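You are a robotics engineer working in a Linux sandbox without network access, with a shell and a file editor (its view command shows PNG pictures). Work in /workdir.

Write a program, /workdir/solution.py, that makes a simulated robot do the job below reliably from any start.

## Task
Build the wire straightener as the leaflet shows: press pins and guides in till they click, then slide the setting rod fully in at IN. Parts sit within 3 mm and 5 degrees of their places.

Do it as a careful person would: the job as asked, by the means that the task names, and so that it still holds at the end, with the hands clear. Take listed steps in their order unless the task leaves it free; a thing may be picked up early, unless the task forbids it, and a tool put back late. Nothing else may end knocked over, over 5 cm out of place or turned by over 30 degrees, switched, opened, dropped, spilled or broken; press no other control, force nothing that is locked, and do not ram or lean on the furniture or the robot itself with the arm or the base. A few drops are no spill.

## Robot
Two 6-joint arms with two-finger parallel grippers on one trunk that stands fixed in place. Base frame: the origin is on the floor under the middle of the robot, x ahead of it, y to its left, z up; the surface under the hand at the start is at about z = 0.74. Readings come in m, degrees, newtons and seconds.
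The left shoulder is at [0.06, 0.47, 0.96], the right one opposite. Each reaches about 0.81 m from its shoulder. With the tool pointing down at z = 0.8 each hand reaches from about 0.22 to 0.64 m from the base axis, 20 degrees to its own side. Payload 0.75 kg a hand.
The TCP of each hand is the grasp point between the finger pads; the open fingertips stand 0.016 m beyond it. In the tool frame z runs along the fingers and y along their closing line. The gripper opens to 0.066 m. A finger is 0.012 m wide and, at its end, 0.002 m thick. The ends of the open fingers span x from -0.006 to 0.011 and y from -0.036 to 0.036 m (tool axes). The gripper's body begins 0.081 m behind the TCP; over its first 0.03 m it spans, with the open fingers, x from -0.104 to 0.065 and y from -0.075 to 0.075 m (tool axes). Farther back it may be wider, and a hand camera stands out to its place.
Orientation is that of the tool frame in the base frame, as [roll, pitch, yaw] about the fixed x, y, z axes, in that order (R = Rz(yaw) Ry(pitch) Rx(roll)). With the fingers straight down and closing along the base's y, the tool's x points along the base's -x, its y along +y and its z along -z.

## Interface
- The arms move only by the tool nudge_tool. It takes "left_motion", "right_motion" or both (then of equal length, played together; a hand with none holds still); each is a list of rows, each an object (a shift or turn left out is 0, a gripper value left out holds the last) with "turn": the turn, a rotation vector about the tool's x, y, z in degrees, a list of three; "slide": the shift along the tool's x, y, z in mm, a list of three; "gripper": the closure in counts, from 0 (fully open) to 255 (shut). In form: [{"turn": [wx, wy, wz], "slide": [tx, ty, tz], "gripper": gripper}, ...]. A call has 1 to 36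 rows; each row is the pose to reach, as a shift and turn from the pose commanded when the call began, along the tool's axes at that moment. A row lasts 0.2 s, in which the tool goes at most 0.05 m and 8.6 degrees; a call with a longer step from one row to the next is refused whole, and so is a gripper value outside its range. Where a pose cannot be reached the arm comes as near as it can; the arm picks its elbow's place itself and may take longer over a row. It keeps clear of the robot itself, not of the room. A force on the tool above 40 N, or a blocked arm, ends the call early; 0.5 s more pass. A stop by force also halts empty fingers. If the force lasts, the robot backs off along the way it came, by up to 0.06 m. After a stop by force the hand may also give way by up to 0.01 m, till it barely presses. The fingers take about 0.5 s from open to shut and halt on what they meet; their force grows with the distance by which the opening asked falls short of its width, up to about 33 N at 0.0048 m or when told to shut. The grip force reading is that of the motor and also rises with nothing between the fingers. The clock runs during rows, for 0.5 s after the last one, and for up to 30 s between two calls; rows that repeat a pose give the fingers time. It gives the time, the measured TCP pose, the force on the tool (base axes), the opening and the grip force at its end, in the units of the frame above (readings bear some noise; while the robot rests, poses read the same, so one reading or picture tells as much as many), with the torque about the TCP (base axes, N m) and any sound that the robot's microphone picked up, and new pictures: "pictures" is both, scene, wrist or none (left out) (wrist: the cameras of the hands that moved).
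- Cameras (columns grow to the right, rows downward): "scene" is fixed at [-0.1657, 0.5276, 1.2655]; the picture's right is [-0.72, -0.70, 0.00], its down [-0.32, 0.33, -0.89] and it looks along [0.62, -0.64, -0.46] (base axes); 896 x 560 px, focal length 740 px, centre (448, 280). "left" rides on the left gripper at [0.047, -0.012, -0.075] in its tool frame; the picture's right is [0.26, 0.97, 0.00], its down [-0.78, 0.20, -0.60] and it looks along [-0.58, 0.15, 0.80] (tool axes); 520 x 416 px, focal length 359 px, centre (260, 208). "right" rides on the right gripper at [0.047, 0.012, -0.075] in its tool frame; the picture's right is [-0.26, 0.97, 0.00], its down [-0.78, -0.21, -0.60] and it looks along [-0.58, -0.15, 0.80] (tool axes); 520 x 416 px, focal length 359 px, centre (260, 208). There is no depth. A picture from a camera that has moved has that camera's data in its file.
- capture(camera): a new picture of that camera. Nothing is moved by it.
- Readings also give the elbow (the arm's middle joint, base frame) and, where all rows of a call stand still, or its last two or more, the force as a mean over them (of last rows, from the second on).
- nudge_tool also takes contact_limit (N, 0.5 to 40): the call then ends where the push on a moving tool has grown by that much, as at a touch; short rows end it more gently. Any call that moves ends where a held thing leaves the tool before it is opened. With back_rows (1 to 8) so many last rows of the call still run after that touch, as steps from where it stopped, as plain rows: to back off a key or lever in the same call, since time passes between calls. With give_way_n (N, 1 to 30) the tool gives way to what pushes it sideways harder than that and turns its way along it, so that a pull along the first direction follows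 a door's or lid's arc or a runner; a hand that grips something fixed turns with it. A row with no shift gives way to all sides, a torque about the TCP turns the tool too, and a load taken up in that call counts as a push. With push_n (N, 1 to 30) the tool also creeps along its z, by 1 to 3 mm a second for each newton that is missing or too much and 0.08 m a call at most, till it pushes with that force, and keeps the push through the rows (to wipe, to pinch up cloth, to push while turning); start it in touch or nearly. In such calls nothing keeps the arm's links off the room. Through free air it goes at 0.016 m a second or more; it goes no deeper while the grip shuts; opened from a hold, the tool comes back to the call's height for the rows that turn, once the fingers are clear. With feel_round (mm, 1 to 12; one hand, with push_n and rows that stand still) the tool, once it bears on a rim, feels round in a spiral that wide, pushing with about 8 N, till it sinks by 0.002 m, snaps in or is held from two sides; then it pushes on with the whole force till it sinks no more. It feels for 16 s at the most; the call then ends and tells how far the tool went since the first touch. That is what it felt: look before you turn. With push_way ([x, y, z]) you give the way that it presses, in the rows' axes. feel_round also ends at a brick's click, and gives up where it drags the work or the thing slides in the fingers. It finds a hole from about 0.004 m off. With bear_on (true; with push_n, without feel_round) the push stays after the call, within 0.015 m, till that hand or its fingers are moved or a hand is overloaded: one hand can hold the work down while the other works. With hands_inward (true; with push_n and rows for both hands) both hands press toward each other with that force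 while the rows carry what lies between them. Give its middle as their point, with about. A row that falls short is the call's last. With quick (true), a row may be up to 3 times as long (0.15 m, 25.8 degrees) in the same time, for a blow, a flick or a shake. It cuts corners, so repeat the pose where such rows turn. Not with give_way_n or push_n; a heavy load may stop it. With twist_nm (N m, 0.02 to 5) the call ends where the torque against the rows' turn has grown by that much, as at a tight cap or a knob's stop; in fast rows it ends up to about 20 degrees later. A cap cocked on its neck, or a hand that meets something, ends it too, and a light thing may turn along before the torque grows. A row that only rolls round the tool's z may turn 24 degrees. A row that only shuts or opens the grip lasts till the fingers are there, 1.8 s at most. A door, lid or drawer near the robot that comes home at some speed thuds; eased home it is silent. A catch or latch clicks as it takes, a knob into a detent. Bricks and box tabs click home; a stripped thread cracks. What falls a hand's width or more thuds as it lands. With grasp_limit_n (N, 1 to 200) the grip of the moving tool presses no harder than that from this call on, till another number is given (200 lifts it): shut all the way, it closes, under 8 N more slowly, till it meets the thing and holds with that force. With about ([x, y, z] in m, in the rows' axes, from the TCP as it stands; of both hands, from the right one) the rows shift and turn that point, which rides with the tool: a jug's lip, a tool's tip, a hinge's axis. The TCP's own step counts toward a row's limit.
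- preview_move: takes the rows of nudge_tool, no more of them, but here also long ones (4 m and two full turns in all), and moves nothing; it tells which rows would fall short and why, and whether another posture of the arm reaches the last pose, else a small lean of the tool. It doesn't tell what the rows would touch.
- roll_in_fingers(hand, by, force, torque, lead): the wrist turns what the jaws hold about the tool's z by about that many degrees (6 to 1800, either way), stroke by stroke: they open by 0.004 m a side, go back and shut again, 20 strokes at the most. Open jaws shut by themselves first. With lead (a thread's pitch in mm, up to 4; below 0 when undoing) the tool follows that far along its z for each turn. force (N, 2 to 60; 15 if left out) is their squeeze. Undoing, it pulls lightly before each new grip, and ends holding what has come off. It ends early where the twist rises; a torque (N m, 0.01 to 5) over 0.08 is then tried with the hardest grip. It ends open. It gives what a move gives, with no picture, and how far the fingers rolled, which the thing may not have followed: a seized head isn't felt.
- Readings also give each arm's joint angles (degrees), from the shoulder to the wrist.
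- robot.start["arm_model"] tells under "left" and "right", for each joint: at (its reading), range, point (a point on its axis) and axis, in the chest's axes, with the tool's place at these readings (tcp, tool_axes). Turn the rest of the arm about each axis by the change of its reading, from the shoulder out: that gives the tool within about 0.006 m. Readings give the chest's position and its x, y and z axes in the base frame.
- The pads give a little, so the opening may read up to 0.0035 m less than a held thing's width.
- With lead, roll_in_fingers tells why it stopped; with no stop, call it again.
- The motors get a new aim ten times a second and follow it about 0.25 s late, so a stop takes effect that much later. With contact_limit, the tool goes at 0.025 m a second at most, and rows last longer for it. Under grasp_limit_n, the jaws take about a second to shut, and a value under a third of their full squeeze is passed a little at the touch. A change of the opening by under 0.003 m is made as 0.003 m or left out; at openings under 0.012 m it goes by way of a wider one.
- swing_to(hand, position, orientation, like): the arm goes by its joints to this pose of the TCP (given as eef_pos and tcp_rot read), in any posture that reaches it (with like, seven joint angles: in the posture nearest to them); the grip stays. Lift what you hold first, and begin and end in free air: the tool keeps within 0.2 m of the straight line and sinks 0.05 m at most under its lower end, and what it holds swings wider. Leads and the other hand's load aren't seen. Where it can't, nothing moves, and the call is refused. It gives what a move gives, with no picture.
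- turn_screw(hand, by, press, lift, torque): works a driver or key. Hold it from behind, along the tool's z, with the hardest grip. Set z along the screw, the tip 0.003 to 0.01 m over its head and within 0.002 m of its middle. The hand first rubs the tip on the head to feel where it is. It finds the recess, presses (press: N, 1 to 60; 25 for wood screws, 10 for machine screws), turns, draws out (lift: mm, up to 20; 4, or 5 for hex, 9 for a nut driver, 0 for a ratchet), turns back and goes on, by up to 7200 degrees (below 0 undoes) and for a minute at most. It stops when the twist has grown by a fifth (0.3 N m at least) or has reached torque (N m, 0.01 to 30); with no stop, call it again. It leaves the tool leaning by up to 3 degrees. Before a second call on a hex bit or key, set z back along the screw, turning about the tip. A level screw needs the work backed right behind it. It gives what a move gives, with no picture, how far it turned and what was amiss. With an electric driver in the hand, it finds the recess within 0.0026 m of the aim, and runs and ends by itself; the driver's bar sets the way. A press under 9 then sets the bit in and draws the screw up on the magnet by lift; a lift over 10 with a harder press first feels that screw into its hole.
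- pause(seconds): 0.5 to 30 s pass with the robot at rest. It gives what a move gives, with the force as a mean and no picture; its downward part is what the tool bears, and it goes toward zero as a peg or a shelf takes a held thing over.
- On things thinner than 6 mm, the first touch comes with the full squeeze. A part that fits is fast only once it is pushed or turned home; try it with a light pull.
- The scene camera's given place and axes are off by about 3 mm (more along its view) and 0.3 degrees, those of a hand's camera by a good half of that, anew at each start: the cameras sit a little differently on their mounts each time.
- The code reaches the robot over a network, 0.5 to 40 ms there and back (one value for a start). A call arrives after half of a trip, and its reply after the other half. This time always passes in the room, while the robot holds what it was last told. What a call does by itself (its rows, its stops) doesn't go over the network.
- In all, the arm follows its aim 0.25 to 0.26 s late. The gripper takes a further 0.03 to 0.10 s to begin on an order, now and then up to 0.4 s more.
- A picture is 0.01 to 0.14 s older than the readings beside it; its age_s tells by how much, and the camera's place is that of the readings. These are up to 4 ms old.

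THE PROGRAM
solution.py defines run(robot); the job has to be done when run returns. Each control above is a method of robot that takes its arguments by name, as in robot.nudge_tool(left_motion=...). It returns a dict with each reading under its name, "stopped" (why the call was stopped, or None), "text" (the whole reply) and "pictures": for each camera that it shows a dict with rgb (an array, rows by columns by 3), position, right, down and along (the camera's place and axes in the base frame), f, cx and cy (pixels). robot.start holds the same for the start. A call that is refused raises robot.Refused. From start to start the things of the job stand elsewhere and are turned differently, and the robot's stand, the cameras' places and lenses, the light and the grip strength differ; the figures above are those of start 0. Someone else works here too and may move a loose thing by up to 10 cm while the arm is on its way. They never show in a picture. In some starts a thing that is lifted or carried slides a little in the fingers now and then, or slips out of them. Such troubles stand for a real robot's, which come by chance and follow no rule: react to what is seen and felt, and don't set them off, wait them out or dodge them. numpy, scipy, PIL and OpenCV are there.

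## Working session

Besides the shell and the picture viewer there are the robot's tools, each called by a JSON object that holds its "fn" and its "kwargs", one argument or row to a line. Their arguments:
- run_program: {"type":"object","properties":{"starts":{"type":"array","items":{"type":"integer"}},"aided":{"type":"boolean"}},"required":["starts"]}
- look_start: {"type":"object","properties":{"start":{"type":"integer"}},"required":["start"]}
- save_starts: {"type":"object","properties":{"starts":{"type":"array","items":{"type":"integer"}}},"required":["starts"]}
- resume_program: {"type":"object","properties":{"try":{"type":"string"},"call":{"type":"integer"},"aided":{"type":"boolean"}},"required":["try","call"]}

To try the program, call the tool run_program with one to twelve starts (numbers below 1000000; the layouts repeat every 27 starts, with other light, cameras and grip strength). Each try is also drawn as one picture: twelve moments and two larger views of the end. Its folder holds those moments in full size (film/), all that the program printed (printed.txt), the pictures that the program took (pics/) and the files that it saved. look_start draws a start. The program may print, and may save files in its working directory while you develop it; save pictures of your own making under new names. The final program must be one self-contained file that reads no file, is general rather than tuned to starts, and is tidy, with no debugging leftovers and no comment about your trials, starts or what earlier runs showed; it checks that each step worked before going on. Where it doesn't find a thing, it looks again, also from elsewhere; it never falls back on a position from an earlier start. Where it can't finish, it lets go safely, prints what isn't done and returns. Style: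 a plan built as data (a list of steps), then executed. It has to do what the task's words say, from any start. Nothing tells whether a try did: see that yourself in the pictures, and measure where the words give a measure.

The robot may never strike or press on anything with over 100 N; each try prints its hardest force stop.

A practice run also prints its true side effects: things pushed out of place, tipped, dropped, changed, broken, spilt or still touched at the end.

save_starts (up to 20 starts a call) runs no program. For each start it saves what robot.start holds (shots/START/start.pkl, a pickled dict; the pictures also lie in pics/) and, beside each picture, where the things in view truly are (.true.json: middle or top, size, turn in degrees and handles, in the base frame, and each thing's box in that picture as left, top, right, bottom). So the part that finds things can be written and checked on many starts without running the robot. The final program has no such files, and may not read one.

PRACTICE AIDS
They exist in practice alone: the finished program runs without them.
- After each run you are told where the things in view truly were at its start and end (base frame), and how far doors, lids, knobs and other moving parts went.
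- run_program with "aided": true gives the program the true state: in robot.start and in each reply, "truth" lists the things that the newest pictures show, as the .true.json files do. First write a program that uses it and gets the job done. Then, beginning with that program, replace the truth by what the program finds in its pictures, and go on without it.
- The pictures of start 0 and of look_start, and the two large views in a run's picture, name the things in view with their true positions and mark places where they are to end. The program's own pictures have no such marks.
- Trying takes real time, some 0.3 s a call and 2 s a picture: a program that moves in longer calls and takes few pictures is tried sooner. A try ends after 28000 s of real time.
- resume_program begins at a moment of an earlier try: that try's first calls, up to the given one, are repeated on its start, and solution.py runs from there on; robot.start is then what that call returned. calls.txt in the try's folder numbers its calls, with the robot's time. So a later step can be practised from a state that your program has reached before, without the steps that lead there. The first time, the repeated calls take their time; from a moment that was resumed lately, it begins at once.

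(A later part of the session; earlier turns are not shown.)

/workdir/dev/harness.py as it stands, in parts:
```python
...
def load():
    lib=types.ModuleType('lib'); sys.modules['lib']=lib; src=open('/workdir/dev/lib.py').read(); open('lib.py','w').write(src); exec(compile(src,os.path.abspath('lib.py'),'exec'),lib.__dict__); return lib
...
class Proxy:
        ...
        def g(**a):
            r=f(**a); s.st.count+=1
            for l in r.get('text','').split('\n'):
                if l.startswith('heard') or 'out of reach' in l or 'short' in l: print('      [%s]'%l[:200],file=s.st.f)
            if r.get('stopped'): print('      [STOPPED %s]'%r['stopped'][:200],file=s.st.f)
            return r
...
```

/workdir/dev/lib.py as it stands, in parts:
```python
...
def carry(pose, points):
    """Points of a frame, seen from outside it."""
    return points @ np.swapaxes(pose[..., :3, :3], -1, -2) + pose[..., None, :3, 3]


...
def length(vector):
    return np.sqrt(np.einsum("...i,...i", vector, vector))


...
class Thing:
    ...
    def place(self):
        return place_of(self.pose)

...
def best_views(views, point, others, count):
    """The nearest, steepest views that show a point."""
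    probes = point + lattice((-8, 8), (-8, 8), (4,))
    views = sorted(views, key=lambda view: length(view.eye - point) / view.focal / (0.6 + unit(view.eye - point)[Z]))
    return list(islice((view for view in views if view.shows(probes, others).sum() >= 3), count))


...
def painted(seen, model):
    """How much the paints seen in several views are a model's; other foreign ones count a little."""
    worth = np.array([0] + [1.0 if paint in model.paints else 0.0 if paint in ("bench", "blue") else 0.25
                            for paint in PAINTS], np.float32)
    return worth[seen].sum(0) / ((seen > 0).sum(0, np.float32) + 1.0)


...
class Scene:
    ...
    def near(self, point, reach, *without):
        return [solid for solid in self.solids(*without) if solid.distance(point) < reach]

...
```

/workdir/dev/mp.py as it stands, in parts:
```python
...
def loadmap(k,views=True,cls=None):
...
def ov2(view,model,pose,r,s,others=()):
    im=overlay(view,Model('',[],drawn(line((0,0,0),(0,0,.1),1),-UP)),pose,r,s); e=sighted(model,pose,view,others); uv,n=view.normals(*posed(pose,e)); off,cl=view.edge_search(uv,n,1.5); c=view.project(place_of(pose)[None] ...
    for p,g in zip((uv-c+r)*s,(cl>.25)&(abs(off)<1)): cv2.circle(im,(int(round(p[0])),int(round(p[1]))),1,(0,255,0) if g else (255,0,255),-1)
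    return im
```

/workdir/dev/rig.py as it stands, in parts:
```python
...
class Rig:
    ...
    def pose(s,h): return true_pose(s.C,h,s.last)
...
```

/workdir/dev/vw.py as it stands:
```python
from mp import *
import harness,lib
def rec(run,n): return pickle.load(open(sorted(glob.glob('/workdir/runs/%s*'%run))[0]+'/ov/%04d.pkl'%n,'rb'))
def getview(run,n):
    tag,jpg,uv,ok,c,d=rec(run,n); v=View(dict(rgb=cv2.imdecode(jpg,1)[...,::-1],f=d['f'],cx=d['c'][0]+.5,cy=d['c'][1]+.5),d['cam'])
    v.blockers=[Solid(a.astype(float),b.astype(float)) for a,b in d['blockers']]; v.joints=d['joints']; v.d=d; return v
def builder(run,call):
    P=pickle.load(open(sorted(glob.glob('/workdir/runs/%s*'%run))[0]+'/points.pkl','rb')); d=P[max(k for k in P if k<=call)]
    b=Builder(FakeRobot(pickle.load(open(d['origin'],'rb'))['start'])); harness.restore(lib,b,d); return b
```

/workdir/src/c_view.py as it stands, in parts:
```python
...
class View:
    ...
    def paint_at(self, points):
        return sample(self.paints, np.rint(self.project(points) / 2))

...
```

```bash
cd /workdir/dev; export OMP_NUM_THREADS=1; f=../runs/027_start1070/log.txt; n=$(grep -n "^MOVE" $f | sed -n 10p | cut -d: -f1); tail -n +$n $f | grep -v "track\|settle\|aim\|sink" | awk '/^      #/{printf " %s", $1; next}{printf "\n%s", substr($0,1,150)}' | grep -v "search.*None\|^  bed" | head -110
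```

```text
MOVE roller left [640.5 160.7 747.8] final worth 13.1 tilt 31 t 632
  refit roller [-0.6  0.4 -0.7] 0.75 86 #125
  gripped 32.6 of 34.0 from 54.0 [ 0.7 -0.8  0.3]
  gauge [-0.5  0.1  0.7  0.8  1.5 -0.5] 0.78 0.78 83 #126
  gauge [-9.8  0.4 -8.2 -1.3 19.   1.2] 0.72 0.87 45 #127
  post across 0.99 shown 0.92 at 230 room 44 of 71
  gauge [  8.3  -0.6   9.1  -0.1 -10.    0.1] 0.43 0.60 83 #129
  cross 0.00 [-41 -18 -12  -1  13  26  23  12   0  -7 -32] [ 1.5 -2.  -0.2] 0.64 83 0.73 54 #130
    under [ 0.6  0.2 -0.1 -6.9  0.7  0. ] 0.62 18 #133
    under [0. 0. 0. 0. 0. 0.] 0.00 0 #134
  ENTRY [-2.8  5.8 -1.7] [-2.5  6.5 -2.8] [-2.   5.9 -2. ]
  LANDED roller [ 0.8 -0.4  0.5] tilt 41
  gauge [ 0.   0.3 -0.2  0.6 -0.3 -0.5] 0.57 0.57 83 #135
  cross 0.00 [-34  -7  -1   6  18  26  22  14  10   9 -16] [ 1.7 -2.2 -0.9] 0.61 83 0.72 53 #136
    under [ 1.1  0.2  0.   0.4 -2.  -0. ] 0.11 8 #139
    under [0. 0. 0. 0. 0. 0.] 0.00 0 #140
  ENTRY [-1.2  0.1 -0.1] [-0.9  1.1 -0.7] [-0.6  0.4 -0.2]
    bear 2 [ 1.5  2.4 -2.5] [-3.3, 6.2, 6.6]
    bear 2 [ 1.9  2.6 -2.9] [-2.7, 3.4, 7.6]
    bear 5 [ 2.1  2.8 -3.2] [-0.4, 2.2, 11.1]
    bear 8 [ 2.3  4.3 -4. ] [3.0, 0.3, 14.2]
    bear 8 [ 2.3  4.2 -4. ] [2.4, 1.3, 13.9]
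  SUNK 4.0 of 14.0
  CHECK roller [6.3 1.  1.6] 0.25 164 2 #143 #144
SETBACK Missing [466.1 146.4 775.8]
  refind bed [-0.1 -0.7 -0.8 -0.  -0.   0. ] 0.64 1428
  CHECK roller [17.8  0.1  1.1] 0.33 247 3 #148 #149 #150
  ASTRAY [11.3  5.2  4.4] 0.63 238 #151 #152 #153
  CHECK roller [0.4 0.3 0.8] 0.74 215 3 #154 #155 #156
  CHECK roller [0.3 0.2 0.3] 0.73 215 3 #157 #158 #159
  CHECK roller [0.3 0.1 0.9] 0.73 214 3 #160 #161 #162
  CHECK bush [-0.2  0.1  1. ] 0.66 162 3 #163 #164 #165
  CHECK bush [3.  0.1 0.2] 0.59 13 3 #166 #167 #168
  weeded guide [540.1 -55.8 762.4] 0.36 64
   search [452.1 162.4 772. ] 0.70 roller 0.54 86
REVIEW missing [0, 0, 1, 1, 0] bed [484.4 144.3 762. ] 85.95
  weeded roller [469.3 150.4 780.8] 0.45 247
   search [533.6 323.6 766. ] 0.89 roller 0.67 397
   search [536.6 -57.4 766. ] 0.77 guide 0.53 519
   search [458.6 155.6 772. ] 0.55 roller 0.42 409
   search [548.6 -48.4 766. ] 0.53 guide 0.52 486
   search [482.6  71.6 772. ] 0.32 guide 0.32 159
   search [455.6 140.6 772. ] 0.32 roller 0.32 320
   search [677.6 -51.4 750. ] 0.31 roller 0.40 205
   search [419.6 365.6 766. ] 0.29 roller 0.34 276
REVIEW missing [0, 0, 0, 1, 0] bed [484.4 144.3 762. ] 85.95
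POINT c420 t786 ('roller', 7) done 8
MOVE roller left [538.1 332.  763.6] final worth 15.7 tilt 0 t 786
  refit roller [-1.  -0.3  1. ] 0.73 83 #169
  gripped 32.6 of 34.0 from 50.0 [0.  0.3 1. ]
  gauge [ 0.2 -0.1  0.7  0.4  0.4 -0. ] 0.69 0.69 94 #170
  gauge [-0.4  0.1  0.7 -0.3 -0.2  0. ] 0.66 0.66 94 #171
  post across 0.98 shown 0.54 at 290 room 45 of 104
  gauge [ 0.1 -0.2 -0.3  0.6  0.4 -0. ] 0.70 0.70 94 #173
  cross 0.00 [-30   0   8  16  26  32  24  12   5  -5 -37] [ 1.2 -1.6 -3. ] 0.71 94 0.72 44 #174
    under [ 0. -0.  0.  0.  0.  0.] 0.00 0 #177
    under [  0.    0.2   0.  -10.8  13.7   0. ] 0.48 51 #178
  ENTRY [ -2.    2.6 -11.1] [ -1.7   1.5 -10.9] [ -2.1   2.5 -11.2]
  LANDED roller [ 2.8 -2.7 10.3] tilt 1
SETBACK Setback something is in the way of the roller
  gauge [-0.2  0.2  0.6 -0.1 -0.1  0. ] 0.71 0.71 94 #179
  gauge [ 0.2 -0.1 -0.7 -0.3  0.2  0. ] 0.74 0.74 93 #180
  refit roller [ 0.7 -0.5 -0.2] 0.70 91 #181
  refind bed [-0.1 -1.2 -0.4 -0.1  0.  -0.1] 0.61 1820
  CHECK roller [3.6 1.7 2.1] 0.31 234 3 #185 #186 #187
  CHECK roller [0.5 0.3 1.4] 0.72 233 3 #188 #189 #190
  CHECK roller [0.4 0.2 0.3] 0.72 233 3 #191 #192 #193
  CHECK roller [0.6 0.2 2.1] 0.68 230 3 #194 #195 #196
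  CHECK bush [-0.6  0.3  0.3] 0.71 162 3 #197 #198 #199
  CHECK bush [-0.7  0.5  2.4] 0.23 162 3 #200 #201 #202
  ASTRAY [9.7 6.6 0.5] 0.48 197 #203 #204 #205
   search [448.7 129.7 772. ] 0.70 bush 0.32 117
   search [451.7 144.7 772. ] 0.70 roller 0.55 252
   search [451.7 159.7 772. ] 0.70 roller 0.55 252
   search [463.7 135.7 772. ] 0.70 roller 0.55 252
   search [466.7 150.7 772. ] 0.70 roller 0.56 251
   search [466.7 165.7 772. ] 0.70 roller 0.56 251
   search [475.7 120.7 772. ] 0.70 roller 0.34 217
   search [478.7 135.7 772. ] 0.70 roller 0.55 251
   search [481.7 150.7 772. ] 0.70 roller 0.56 253
   search [484.7  57.7 772. ] 0.39 roller 0.33 115
   search [454.7  57.7 772. ] 0.30 roller 0.33 114
REVIEW missing [0, 1, 0, 1, 0] bed [484.9 144.7 762. ] 85.97
   search [476.6  59.6 772. ] 0.31 roller 0.34 270
   search [392.6 176.6 750. ] 0.29 roller 0.37 224
   search [458.6  59.6 772. ] 0.28 roller 0.34 225
   search [677.6 -57.4 750. ] 0.27 roller 0.36 201
   search [689.6 359.6 750. ] 0.26 roller 0.42 100
REVIEW missing [0, 1, 0, 1, 0] bed [484.9 144.7 762. ] 85.97
POINT c485 t928 ('bush', 2) done 7
SETBACK Missing [484.9 144.7 762. ]
  refind bed [-0.4  0.5 -0.8 -0.1 -0.   0. ] 0.60 1568
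  CHECK bush [3.5 0.3 1.8] 0.17 199 3 #209 #210 #211
  CHECK roller [0.3 0.2 1. ] 0.67 226 3 #212 #213 #214
  CHECK roller [0.3 0.2 0.6] 0.68 235 3 #215 #216 #217
  CHECK roller [0.4 0.3 1.8] 0.67 228 3 #218 #219 #220
  CHECK bush [-0.2  0.4  0.5] 0.66 162 3 #221 #222 #223
  weeded guide [540.9 -56.  761.6] 0.36 74
   search [461.9 136.7 772. ] 0.70 roller 0.54 248
   search [461.9 151.7 772. ] 0.70 roller 0.52 249
   search [470.9 163.7 772. ] 0.70 roller 0.54 249
   search [476.9 139.7 772. ] 0.70 roller 0.52 249
   search [482.9 154.7 772. ] 0.70 roller 0.54 249
   search [491.9 139.7 772. ] 0.70 bush 0.37 100
   search [506.9 139.7 772. ] 0.70 bush 0.41 87
   search [383.9  64.7 750. ] 0.27 roller 0.34 115
REVIEW missing [0, 1, 1, 1, 0] bed [484.4 144.3 762. ] 85.98
   search [536.6 -57.4 766. ] 0.77 guide 0.49 517
   search [551.6 -54.4 766. ] 0.52 guide 0.54 442
```

```bash
cd /workdir; export OMP_NUM_THREADS=1; cat dev/ov.py; python dev/ov.py 027_start1070 126 127 129 130 143 144 151 152 153 203 204 205
```

```text
import sys,pickle,cv2,numpy as np,glob
# ov.py RUN n[:r] ... ; r=0 whole picture
d=sorted(glob.glob('/workdir/runs/%s*'%sys.argv[1]))[0]; ims=[]; S=416
for a in sys.argv[2:]:
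    n,r=(list(map(int,a.split(':')))+[70])[:2]; tag,jpg,uv,ok,c=pickle.load(open(d+"/ov/%04d.pkl"%n,"rb"))[:5]; im=cv2.imdecode(jpg,1)
    if r==0: c=np.array(im.shape[1::-1])/2; r=im.shape[1]/2
    s=S/2/r; im=cv2.warpAffine(im,np.array([[s,0,(r-c[0])*s],[0,s,(r-c[1])*s]]),(S,S),flags=cv2.INTER_CUBIC)
    for p,g in zip((uv-c+r)*s,ok): cv2.circle(im,(int(round(p[0])),int(round(p[1]))),1,(0,255,0) if g else (255,0,255),-1)
    cv2.putText(im,'%d %s'%(n,tag),(3,15),0,.55,(0,255,255),2); ims.append(im)
k=min(4,len(ims)); ims+=[ims[0]*0]*(-len(ims)%k); cv2.imwrite('/workdir/dbg/a.png',np.vstack([np.hstack(ims[i:i+k]) for i in range(0,len(ims),k)]))
```

View /workdir/dbg/a.png

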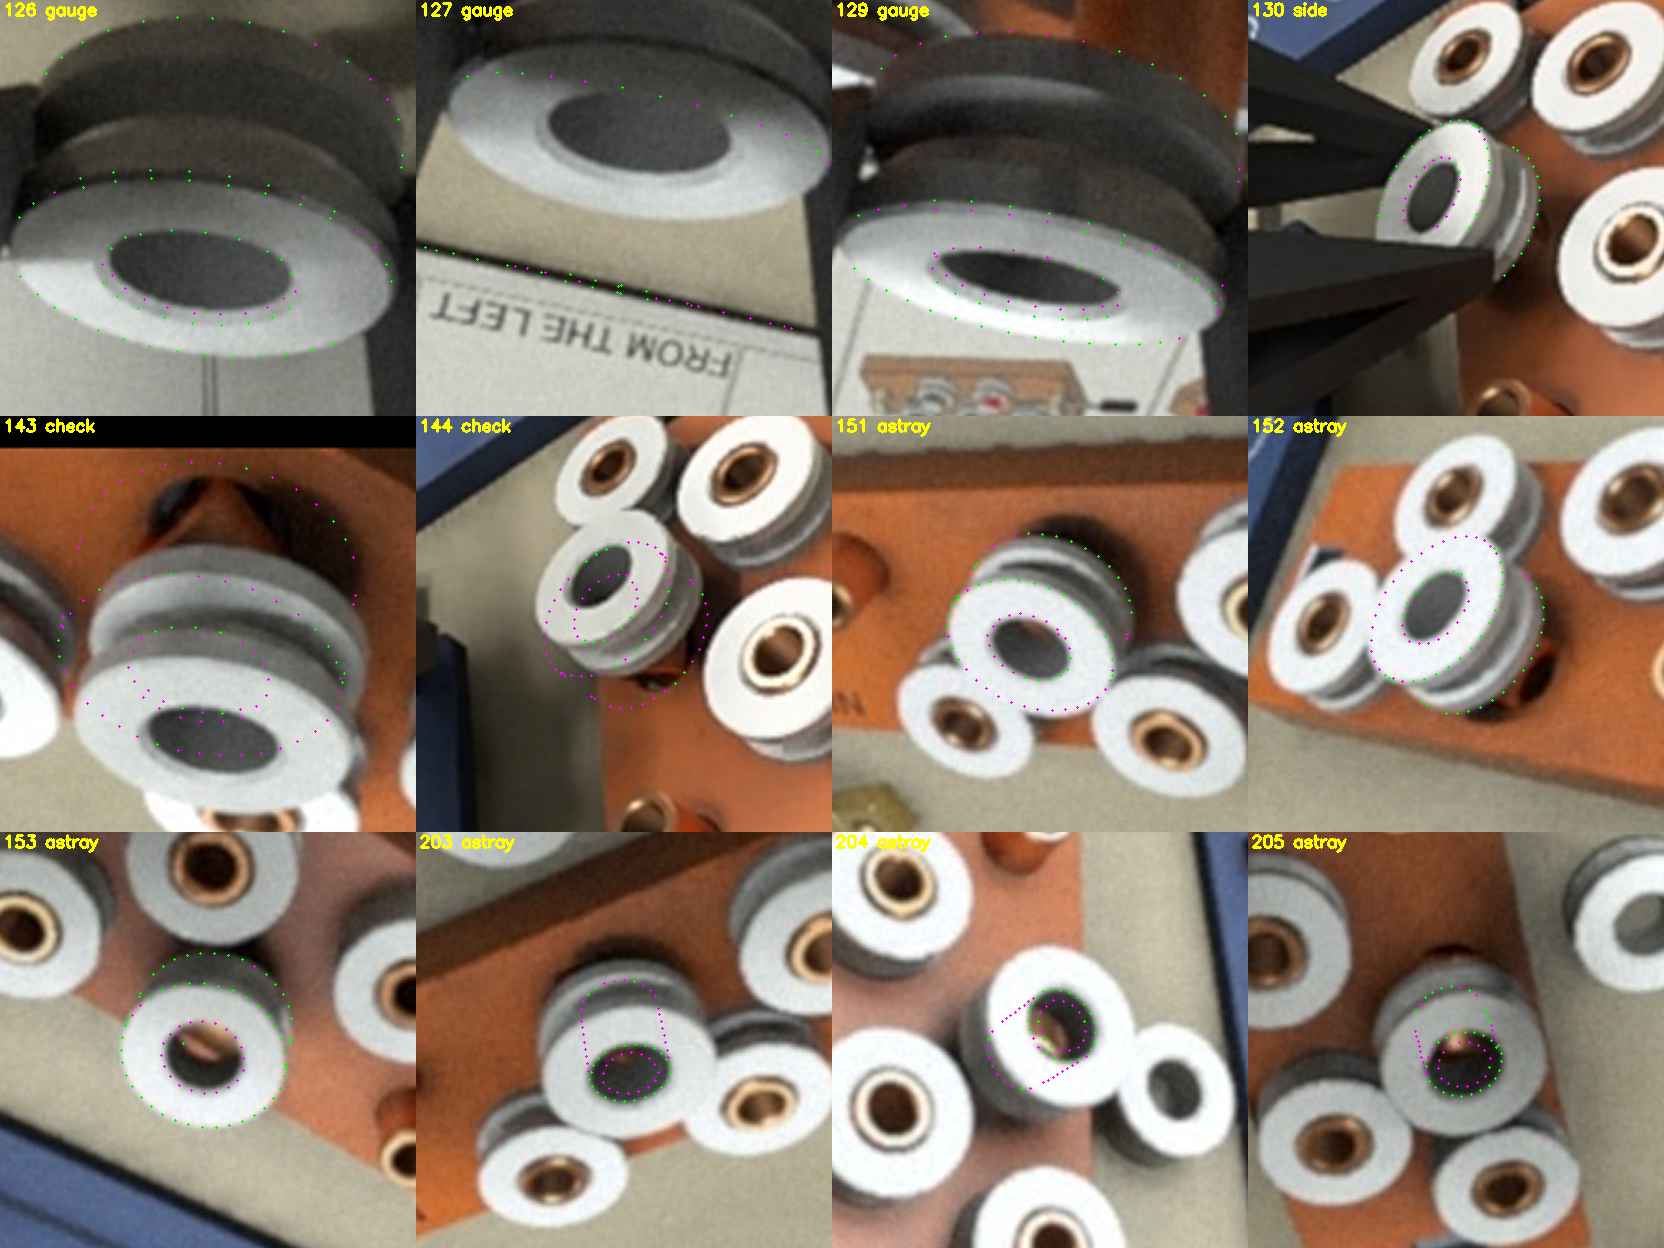

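```bash
cd /workdir/dev; export OMP_NUM_THREADS=1; cat > gs2.py <<'E'
import glob,re,sys,numpy as np
rows=[]
for f in sorted(sum([glob.glob('/workdir/runs/%s_*/log.txt'%r) for r in sys.argv[1:]],[])):
    L=open(f).read().split('\n'); part=''; prev=None
    for i,l in enumerate(L):
        if l.startswith('MOVE'): part=l.split()[1]; prev=None
        if l.startswith('  gauge'):
            v=[float(x) for x in re.findall(r'-?\d+\.?\d*',l)]
            if v[6]!=v[7] and v[7]>0.55:
                nxt=''
                for m in L[i+1:]:
                    if m.startswith('  gauge'): nxt=m[8:]; break
                    if m.startswith(('MOVE','SETBACK')): nxt=m[:30]; break
                rows.append((v[6],'%s %s %s %s prevcount %s | %s'%(f.split('/')[-2].replace('start',''),part,L[i+1].split()[0],re.sub(r'\s+',' ',l[8:]),prev,re.sub(r'\s+',' ',nxt))))
            prev=int(v[8])
for r in sorted(rows)[::-1]:
    if r[0]>0.4: print(r[1])
print(len(rows))
E
python gs2.py 022 023 025 027
cat > ss.py <<'E'
import glob,re,sys,numpy as np
from collections import Counter
tot=Counter()
for f in sorted(sum([glob.glob('/workdir/runs/%s_*/log.txt'%r) for r in sys.argv[1:]],[])):
    L=open(f).read().split('\n'); part=''; bear=None
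    for i,l in enumerate(L):
        if l.startswith('MOVE'): part=l.split()[1]
        if l.startswith('    bear'): bear=l
        if l.startswith('  SUNK'):
            a,b=[float(x) for x in re.findall(r'-?\d+\.?\d*',l)]; tot[part]+=1
            v=[float(x) for x in re.findall(r'-?\d+\.?\d*',bear)] if bear else [0]*4
            if a<b-1.5:
                nxt=[re.sub(r'\s+',' ',m)[:48] for m in L[i+1:i+90] if m.startswith(('  CHECK','SETBACK','  SUNK','POINT','  PRESSED'))][:3]
                print(f.split('/')[-2].replace('start',''),part,a,b,'drift %.1f'%np.hypot(v[1],v[2]),nxt)
            bear=None
print(tot)
E
python ss.py 022 023 025 027 | sort -k2,2 -k3,3n | cut -c1-190
```

```text
023_110 guide #306 [-0.2 0.2 3.3 -0.2 4.3 0.9] 0.75 0.88 59 prevcount None | [ 0.5 -0.1 -0.5 -0.1 -0.4 -0. ] 0.84 0.84 59
027_1069 guide #232 [-1.5 -0.8 1.7 -0.9 -5. 0.3] 0.73 0.86 58 prevcount None | [-0.8 -0.1 0.9 0. -7.5 -1.1] 0.57 0.82 58
027_1055 guide #446 [ 1.4 -0.5 -0.8 -1.1 6. 0.5] 0.73 0.92 30 prevcount None | [-0.5 -0.1 1.9 0. -0.2 0.1] 0.74 0.74 30
027_1070 roller #127 [-9.8 0.4 -8.2 -1.3 19. 1.2] 0.72 0.87 45 prevcount 83 | [ 8.3 -0.6 9.1 -0.1 -10. 0.1] 0.43 0.60 83
023_118 guide #282 [ 0.2 -0.1 -0.5 0.5 -0.7 0.8] 0.72 0.85 59 prevcount 66 | [ 0.6 -0.1 -1.3 -0.1 -0.7 -0.1] 0.81 0.81 66
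025_1018 pin #141 [-0.5 -0.3 0.7 -1.5 -2.8 1.2] 0.69 0.82 65 prevcount None | [-0.1 0. 0.2 0.1 -0.1 -0. ] 0.69 0.69 64
023_125 rod #296 [ 0.3 -0.2 -0.8 -0.1 -3.9 0.4] 0.69 0.83 30 prevcount None | [-0.2 0.1 0.3 -0.1 0.2 0.3] 0.79 0.79 30
025_1008 guide #242 [-1.5 -0.4 -1.6 0.8 2. -3.3] 0.68 0.87 33 prevcount None | [-2.2 -0.4 4.3 0.1 0.1 -0.3] 0.89 0.89 30
025_1016 rod #370 [-0.8 0.8 1.6 -0.1 -1.6 0.2] 0.67 0.80 31 prevcount None | [ 1. 0.1 -0.9 0.1 -0.1 -0.3] 0.63 0.63 28
025_1018 guide #269 [ 1.5 0.4 -3. 0.3 -5.8 0.1] 0.65 0.83 71 prevcount 68 | [-0.4 -0.1 0.9 0.3 -0.5 -0.2] 0.77 0.77 66
023_116 roller #85 [ 0.8 0.1 1.5 0.6 4.6 -0.4] 0.65 0.80 82 prevcount 84 | [-0.1 0. 0.2 0.2 -0.1 -0.1] 0.76 0.76 82
027_1069 roller #65 [-0.7 0.3 3.1 0.3 2. -0.4] 0.64 0.78 50 prevcount 68 | MOVE roller left [352. 234.5 
027_1056 roller #71 [ 2.2 -0.1 2.9 0.5 2.6 -0.5] 0.64 0.77 80 prevcount 82 | [-0. -0. 0.1 0. 0.1 -0. ] 0.74 0.74 79
025_1009 bush #3 [ 0.4 -0. -0. -0.4 -3.3 0.2] 0.64 0.76 63 prevcount 62 | [ 0. 0. -0. 0. -0.1 -0. ] 0.71 0.71 63
023_125 guide #266 [-0.2 0.1 1.3 -0.1 -6.9 0.5] 0.64 0.83 66 prevcount 65 | [ 0.1 -0. -0.1 -0.4 0.1 0.2] 0.77 0.77 66
022_22 bush #2 [ 0.2 0. 0.1 0.1 -2.9 -0.1] 0.64 0.77 62 prevcount None | [ 0.1 0. -0.1 0.2 0.1 -0.1] 0.79 0.79 60
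027_1068 roller #124 [-1.9 0.4 6.1 0.4 3.1 -0.3] 0.63 0.87 45 prevcount None | [-0.9 0.5 1.8 0.1 0. -0.1] 0.71 0.71 54
023_109 pin #200 [-2.2 -0.1 5.8 0.8 6.5 -1.6] 0.63 0.77 53 prevcount None | SETBACK Setback the pin has sl
022_21 pin #197 [ 0.3 0.2 -0.7 -0.1 2.7 0. ] 0.62 0.74 49 prevcount 48 | [ 0. 0.1 -0.1 -0.1 -0.1 -0.1] 0.75 0.75 44
023_111 pin #193 [ 0.3 0.1 -1.5 -0.5 3.8 -0.5] 0.60 0.73 45 prevcount 46 | MOVE pin right [ 410.3 -245.1 
025_1011 bush #61 [ 0.1 -0.2 -0.5 -0.3 3. 0.4] 0.59 0.72 44 prevcount 41 | MOVE roller left [397.3 227.6 
023_110 bush #238 [-2.5 0. 5.6 -1.5 -5.1 0.6] 0.58 0.76 57 prevcount None | [-0.1 0. 0.2 0.4 -0.1 -0.2] 0.87 0.87 60
027_1069 guide #233 [-0.8 -0.1 0.9 0. -7.5 -1.1] 0.57 0.82 58 prevcount 58 | MOVE guide right [ 408.1 -227.
025_1011 pin #210 [-1.3 -0.3 1.1 0.1 17. 0.1] 0.57 0.73 26 prevcount 40 | SETBACK Setback out of reach
023_118 pin #155 [ 0.5 0.6 -2. 0.6 8.2 0.4] 0.57 0.73 30 prevcount 30 | MOVE pin left [482.8 53.3 749
025_1000 pin #225 [ 2.1 0.7 -3.8 0.5 -4.5 -0.9] 0.55 0.77 69 prevcount 55 | [ 0.2 -0. -0.5 -0.2 -0. 0.3] 0.70 0.70 65
025_1016 rod #417 [ 2.6 0.2 1.5 -1.5 12.2 3.5] 0.54 0.83 31 prevcount 29 | MOVE rod left [403. 349.5 764
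023_108 bush #44 [ -1.7 -0. -6. -0.4 -14.3 1. ] 0.52 0.81 32 prevcount 46 | MOVE bush left [362.1 140.3 76
022_31 roller #110 [-1.2 0.2 -0.1 -2.9 -0.8 2.9] 0.48 0.74 85 prevcount None | [-0.3 0.2 0.5 0. -0.3 0. ] 0.73 0.73 85
025_1018 pin #176 [-0.6 -0. 0.8 -0.2 8.3 -0.2] 0.44 0.60 29 prevcount 40 | [ 0.2 0.2 -0.8 0.1 0. 0.1] 0.79 0.79 29
027_1070 roller #129 [ 8.3 -0.6 9.1 -0.1 -10. 0.1] 0.43 0.60 83 prevcount 45 | [ 0. 0.3 -0.2 0.6 -0.3 -0.5] 0.57 0.57 83
38
Counter({'roller': 198, 'bush': 197, 'pin': 190, 'guide': 72})
027_1069 guide 2.5 6.5 drift 0.8 [' SUNK 6.1 of 6.5', ' CHECK guide [1.4 0.3 0.9] 0.72 158 2', "POINT c1047 t1668 ('guide', 15) done 16"]
023_109 guide 3.9 6.5 drift 1.2 [' CHECK guide [ -1. 0.9 176.3] 0.34 92 2', 'SETBACK Missing [464.8 -67.2 764. ]', ' CHECK guide [ -5.8 0.5 179.1] 0.35 86 3']
023_110 pin 15.7 21.0 drift 8.4 [' CHECK pin [7.9 0.4 1.5] 0.23 100 2', 'SETBACK Missing [471.4 -34.9 775.9]', ' CHECK pin [12.6 0.7 5.3] 0.22 150 3']
027_1069 pin 18.8 21.0 drift 2.1 [' CHECK pin [11. 0.3 1.3] 0.77 105 2', "POINT c434 t722 ('pin', 14) done 10", ' PRESSED 11.0 1']
022_23 pin 19.3 21.0 drift 1.6 [' CHECK pin [10.4 0.4 0.3] 0.71 104 2', "POINT c397 t674 ('pin', 10) done 10", ' PRESSED 12.7 of 10.4 1']
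023_125 pin 19.3 21.0 drift 1.1 [' CHECK pin [10.6 0.2 1.2] 0.76 105 2', "POINT c489 t736 ('pin', 11) done 11", ' PRESSED 10.8 of 10.6 1']
027_1060 pin 19.4 21.0 drift 1.9 [' CHECK pin [10.6 0.7 0.9] 0.63 81 2', "POINT c718 t1121 ('pin', 11) done 14", ' PRESSED 10.6 1']
027_1068 roller 1.0 14.0 drift 2.8 [' SUNK 15.3 of 14.0', ' CHECK roller [0.2 0.3 1.2] 0.69 157 2', "POINT c356 t568 ('roller', 8) done 8"]
027_1070 roller 4.0 14.0 drift 4.8 [' CHECK roller [6.3 1. 1.6] 0.25 164 2', 'SETBACK Missing [466.1 146.4 775.8]', ' CHECK roller [17.8 0.1 1.1] 0.33 247 3']
```

```bash
cd /workdir/dev; export OMP_NUM_THREADS=1; cat > ws.py <<'E'
import glob,re,sys,numpy as np
num=lambda l:[float(x) for x in re.findall(r'-?\d+\.?\d*',l)]
B=dict(bush=2.4,roller=3.4,pin=3.4,guide=5.0); low=[]
for f in sorted(sum([glob.glob('/workdir/runs/%s_*/log.txt'%r) for r in sys.argv[1:]],[])):
    L=open(f).read().split('\n'); bear=None
    for i,l in enumerate(L):
        if l.startswith('MOVE'): part=l.split()[1]
        if l.startswith('    bear'): bear=l
        if l.startswith('  SUNK') and bear:
            v=num(bear); d=np.hypot(v[1],v[2]); low.append((num(l)[0]-max(0,d-2.5)-B[part],part,num(l)[0],round(d,1))); bear=None
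        if l.startswith('  weeded'):
            p=num(l)[:2]; k=l.split()[1]; nx=[m for m in L[i+1:] if m.startswith('MOVE '+k) and np.hypot(*np.subtract(num(m)[:2],p))<25][:1]
            print(f.split('/')[-2].replace('start',''),l,'|',nx and 'moved %.0f'%np.hypot(*np.subtract(num(nx[0])[:2],p)))
        if l.startswith('  refit') and num(l)[3]<dict(bush=.55,roller=.6,rod=.45).get(l.split()[1],.5)+.02 and num(l)[3]>.3: print('      ',f.split('/')[-2].replace('start',''),l,L[i+1].split()[0])
print(sorted(low)[:8])
E
python ws.py 022 023 025 027
```

```text
       022_15   refit bush [-0.4  1.1 -0.7] 0.54 47 #57
022_17   weeded guide [541.9 -60.3 761.9] 0.38 171 | []
022_17   weeded pin [325.5   0.2 749. ] 0.07 204 | []
       022_17   refit pin [ 0.8  0.1 -0. ] 0.38 22 #240
       023_109   refit pin [-0.6  2.7 -0. ] 0.38 54 #203
023_110   weeded guide [ 482.4 -296.7  761.7] 0.32 180 | moved 0
       023_110   refit roller [-0.9  2.7  0.2] 0.56 61 #233
       023_110   refit roller [0.2 0.3 1. ] 0.60 73 #236
023_111   weeded guide [ 618.9 -102.6  746. ] 0.22 278 | moved 12
       023_115   refit guide [-4.3  2.2 -1.3] 0.51 86 #220
       023_115   refit guide [-4.9 -1.4 -1. ] 0.41 105 #227
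023_118   weeded guide [577.8 138.6 759.2] 0.26 183 | []
027_1069   weeded pin [ 336.5 -188.7  749.2] 0.27 210 | moved 14
       027_1069   refit guide [-5.4 -0.7  0.1] 0.44 58 #271
027_1070   weeded guide [540.1 -55.8 762.4] 0.36 64 | []
027_1070   weeded roller [469.3 150.4 780.8] 0.45 247 | []
027_1070   weeded guide [540.9 -56.  761.6] 0.36 74 | []
       027_1073   refit bush [-0.7 -1.2  0.1] 0.56 67 #41
       027_1073   refit roller [ 6.7 -2.1 -0.2] 0.37 81 #103
[(np.float64(-2.723118842698621), 'roller', 1.0, np.float64(2.8)), (-2.5, 'guide', 2.5, np.float64(0.8)), (np.float64(-1.6885279575251517), 'roller', 4.0, np.float64(4.8)), (-1.1, 'guide', 3.9, np.float64(1.2)), (0.8000000000000003, 'bush', 3.2, np.float64(0.6)), (1.0, 'guide', 6.0, np.float64(0.0)), (1.0, 'guide', 6.0, np.float64(0.3)), (1.0999999999999996, 'guide', 6.1, np.float64(0.8))]
```

```bash
cd /workdir/dev; export OMP_NUM_THREADS=1; cat mp.py; cat > q2.py <<'E'
from vw import *
np.set_printoptions(precision=2,suppress=True,linewidth=200)
b,V=loadrun('027_start1070') if 0 else (None,None)
E
ls ../runs/027_start1070 ../shots | head -60; grep -i -n "guide" ../runs/027_start1070/*.txt | grep -v log.txt | head
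```

```text
from m1 import *
import lib
MODELS={m.name:m for m in list(KIT)+[STATION,LEAFLET,STAND,BED]}
def scene_of(L):
    sc=Scene(np.array([P for n,P in L if n=='tray']))
    for n,P in L:
        if n in('station','leaflet','stand','bed'): setattr(sc,n,Thing(MODELS[n],P))
        elif n!='tray': sc.loose.append(Thing(MODELS[n],P))
    return sc
def maps():
    out={}
    for f in sorted(glob.glob('/workdir/runs/*/map.pkl')): out.setdefault(int(f.split('start')[1].split('/')[0])%27,f)
    for s in STARTS: out.setdefault(s,None)
    return dict(sorted(out.items()))
def loadmap(k,views=True,cls=None):
    f=maps()[k] if isinstance(k,int) else k
    if f is None:
        rig,c,V,truth=load(k); e=(cls or Explorer)(rig.robot); e.scene=scene_of(pickle.load(open(f'../dbg/map_{k}.pkl','rb')))
        for a,b in zip(e.arms,rig.arms): a.errors=b.errors; a.joints=PARKED.copy()
        import f1; f1.tint(V,e.scene.middle); return e,V
    d=pickle.load(open(f,'rb')); e=(cls or Explorer)(FakeRobot(d['start'])); e.scene=scene_of(d['things']); V=[]
    for a,er in zip(e.arms,d['errors']): a.errors=er; a.joints=PARKED.copy()
    for i,q,P,png,fo,ce,bl in d['views'] if views else ():
        v=View(dict(rgb=cv2.imdecode(png,1),f=fo,cx=ce[0]+.5,cy=ce[1]+.5),P,None if i is None else e.arms[i]); v.joints=q; v.blockers=[Solid(*b) for b in bl]; v.tint=d['tints'][2 if i is None else i]; V.append(v)
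    return e,V
def ov2(view,model,pose,r,s,others=()):
    im=overlay(view,Model('',[],drawn(line((0,0,0),(0,0,.1),1),-UP)),pose,r,s); e=sighted(model,pose,view,others); uv,n=view.normals(*posed(pose,e)); off,cl=view.edge_search(uv,n,1.5); c=view.project(place_of(pose)[None])[0]
    for p,g in zip((uv-c+r)*s,(cl>.25)&(abs(off)<1)): cv2.circle(im,(int(round(p[0])),int(round(p[1]))),1,(0,255,0) if g else (255,0,255),-1)
    return im
../runs/027_start1070:
calls.pkl
calls.txt
film
film.png
lib.py
log.txt
map.pkl
ov
pics
points.pkl
printed.txt
solution.py

../shots:
0
1
10
11
12
13
14
15
16
17
18
19
2
20
21
22
23
24
25
26
27
28
3
4
5
54
6
7
8
9
```

```bash
cd /workdir/dev; export OMP_NUM_THREADS=1; cat > q2.py <<'E'
from vw import *
np.set_printoptions(precision=2,suppress=True,linewidth=200)
ims=[]
for run,p in (('027_start1070',(540,-56)),('023_start110',(482,-296)),('023_start115',None)):
  b,V=loadmap('/workdir/runs/%s/map.pkl'%run); sc=b.scene
  for t in sc.loose:
    if t.model is GUIDE and (p is None or length(t.place[:2]-p)<20):
        others=sc.near(t.place,120.,t); vs=best_views(V,t.place,others,4); f=fit(GUIDE,t.pose,vs,LYING,others,draws=120); g=fit(GUIDE,t.pose,vs,LEANING,others,draws=400)
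        print(run,t.pose[:3].ravel(),f.support,f.count,g.support,painted(np.array([v.paint_at(carry(t.pose,GUIDE.core)) for v in vs]),GUIDE).mean())
        ims.append(np.hstack([ov2(v,GUIDE,t.pose,35,5,others) for v in vs]))
cv2.imwrite('../dbg/a.png',np.vstack(ims))
E
python q2.py; python - <<'E'
import json,glob
for k in (17,2):
  d=json.load(open(glob.glob('/workdir/shots/%d/pics/000_scene.true.json'%k)[0])); d=d if isinstance(d,list) else d.get('things',d)
  for t in d:
    if 'guide' in str(t).lower(): print(k,t)
E
```

```text
027_start1070 [  0.01  -0.66   0.75 540.09   0.     0.75   0.66 -55.84  -1.    -0.01   0.01 762.38] 0.54032949628889 385 0.5741097720315937 0.6521551
023_start110 [   0.01   -0.38    0.93  482.39   -0.      0.93    0.38 -296.65   -1.     -0.01    0.01  761.75] 0.6231190999648173 350 0.6127753053026017 0.5491379
023_start115 [ -0.01  -1.    -0.08 579.01  -0.02  -0.08   1.   -32.96  -1.     0.01  -0.02 761.64] 0.6236348712338942 340 0.6223219582126532 0.35862067
023_start115 [   0.01    0.81    0.58  469.27   -0.01    0.58   -0.81 -177.09   -1.      0.      0.01  746.49] 0.7070873034502131 408 0.6869999795166333 0.64827585
```

View /workdir/dbg/a.png

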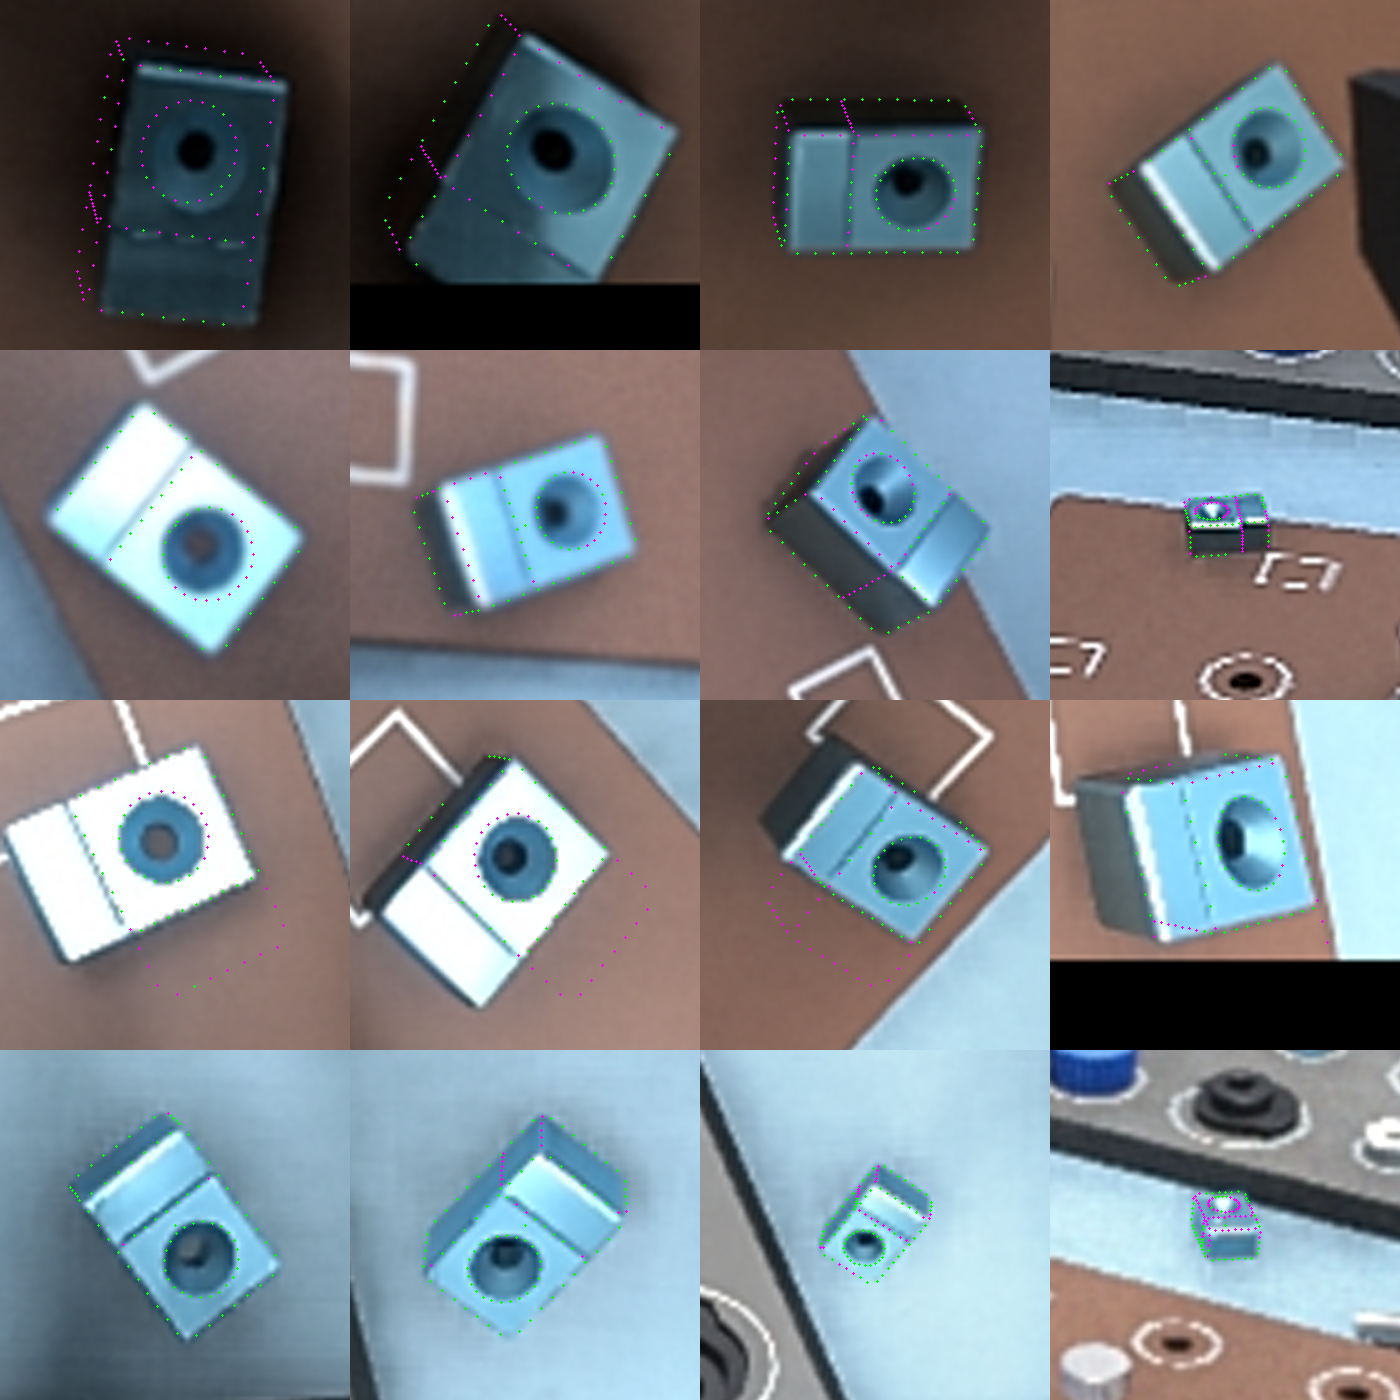

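```bash
cd /workdir; export OMP_NUM_THREADS=1; f=runs/027_start1069/log.txt; n=$(grep -n "MOVE rod" $f | head -1 | cut -d: -f1); tail -n +$n $f | grep -v "track\|settle\|aim\|sink" | awk '/^      #/{printf " %s", $1; next}{printf "\n%s", substr($0,1,60)}' | grep "gauge\|ROD\|#3[3-5]" | head -32; python dev/ov.py 027_start1069 326:0 327:0 330:0 331:0 339:0 340:0 342:0 343:0 345:0 347:0 349:0 353:0
```

```text
  gauge [-0.9 -0.   1.3  0.1  0.9  0.6] 0.76 0.76 36 #326
  gauge [-0.1  0.1  0.2 -0.1  1.  -0.3] 0.62 0.62 37 #327
  gauge [-0.2 -0.5 -3.   0.2 -0.5  0.9] 0.66 0.66 87 #330 #331
  ROD [213.4  15.5   1.6] tip [-35.5  -4.8  14.8] handle [-2
  bed [-1.7 -1.2 -0.3  0.5 -0.2 -0.2] 0.71 258 #332
  gauge [-0.4 -0.4 -3.  -0.1  1.9 -0.4] 0.76 0.76 94 #333 #334
  ROD [202.6   6.5   2.3] tip [-24.7   0.1  -5.5] handle [-2
  bed [ 0.1  0.4 -0.8  0.8 -0.2 -0.1] 0.71 269 #335
  gauge [ 0.2 -0.8 -1.4 -0.   0.6 -0.1] 0.78 0.78 97 #336 #337
  ROD [191.7   1.1   0.5] tip [-13.7   0.3  -0.9] handle [-1
  bed [ 0.1 -0.1 -0.5  0.8 -0.2 -0.1] 0.70 269 #338
  gauge [-3.7  0.1 -0.7 -0.1  0.7 -0.2] 0.81 0.81 103 #339 #340
  ROD [181.3   2.6   0.9] tip [-3.3  2.5  0.6] handle [-181.
  bed [ 0.3 -0.  -0.6  0.7 -0.2 -0. ] 0.68 267 #341
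  gauge [ 0.9 -1.6 -1.8 -0.2  0.6 -0.7] 0.83 0.83 99 #342 #343
  ROD [167.4   0.3   0.9] tip [10.6 -0.2  0. ] handle [-167.
  bed [ 0.   0.  -0.8  0.7 -0.2 -0. ] 0.68 267 #344 #345
  ROD [167.4   0.3   0.9] tip [10.6 -0.2  0. ] handle [-167.
  bed [-0.3 -0.1 -0.9  0.6 -0.1  0. ] 0.64 260 #346 #347
  ROD [135.6   3.5   0.8] tip [42.4  0.1  3.7] handle [-135.
  bed [ 0.5 -0.4 -0.4  0.5 -0.1 -0.1] 0.62 259 #348 #349
  ROD [112.3   2.7   0.9] tip [65.6  2.6 -0.8] handle [-112.
  bed [-0.3 -0.  -0.5  0.7 -0.1  0. ] 0.61 261 #350 #351
  ROD [79.1  2.9  0.4] tip [98.9  0.   3.6] handle [-79.1  -
  bed [ 0.9  1.3 -0.2  0.5 -0.1 -1.1] 0.62 254 #352 #353
  ROD [51.2  1.7  1.2] tip [126.8   2.    0.8] handle [-51.2
  bed [ 0.3  0.3  0.5  0.4 -0.1 -0.5] 0.62 244 #354 #355
  ROD [44.3  2.2  0.8] tip [133.6   0.5   1.1] handle [-44.3
  bed [-3.  -0.3  0.7 -0.6  0.  -0.1] 0.61 517 #356
  bed [ 2.5  0.3  0.4  0.6 -0.1 -0. ] 0.61 250 #357
  CHECK rod [49.2  0.6  0.8] 0.44 175 2 #358 #359
  gauge [ 0.5 -0.1  0.1  0.   0.9 -0. ] 0.70 0.70 44 #412
```

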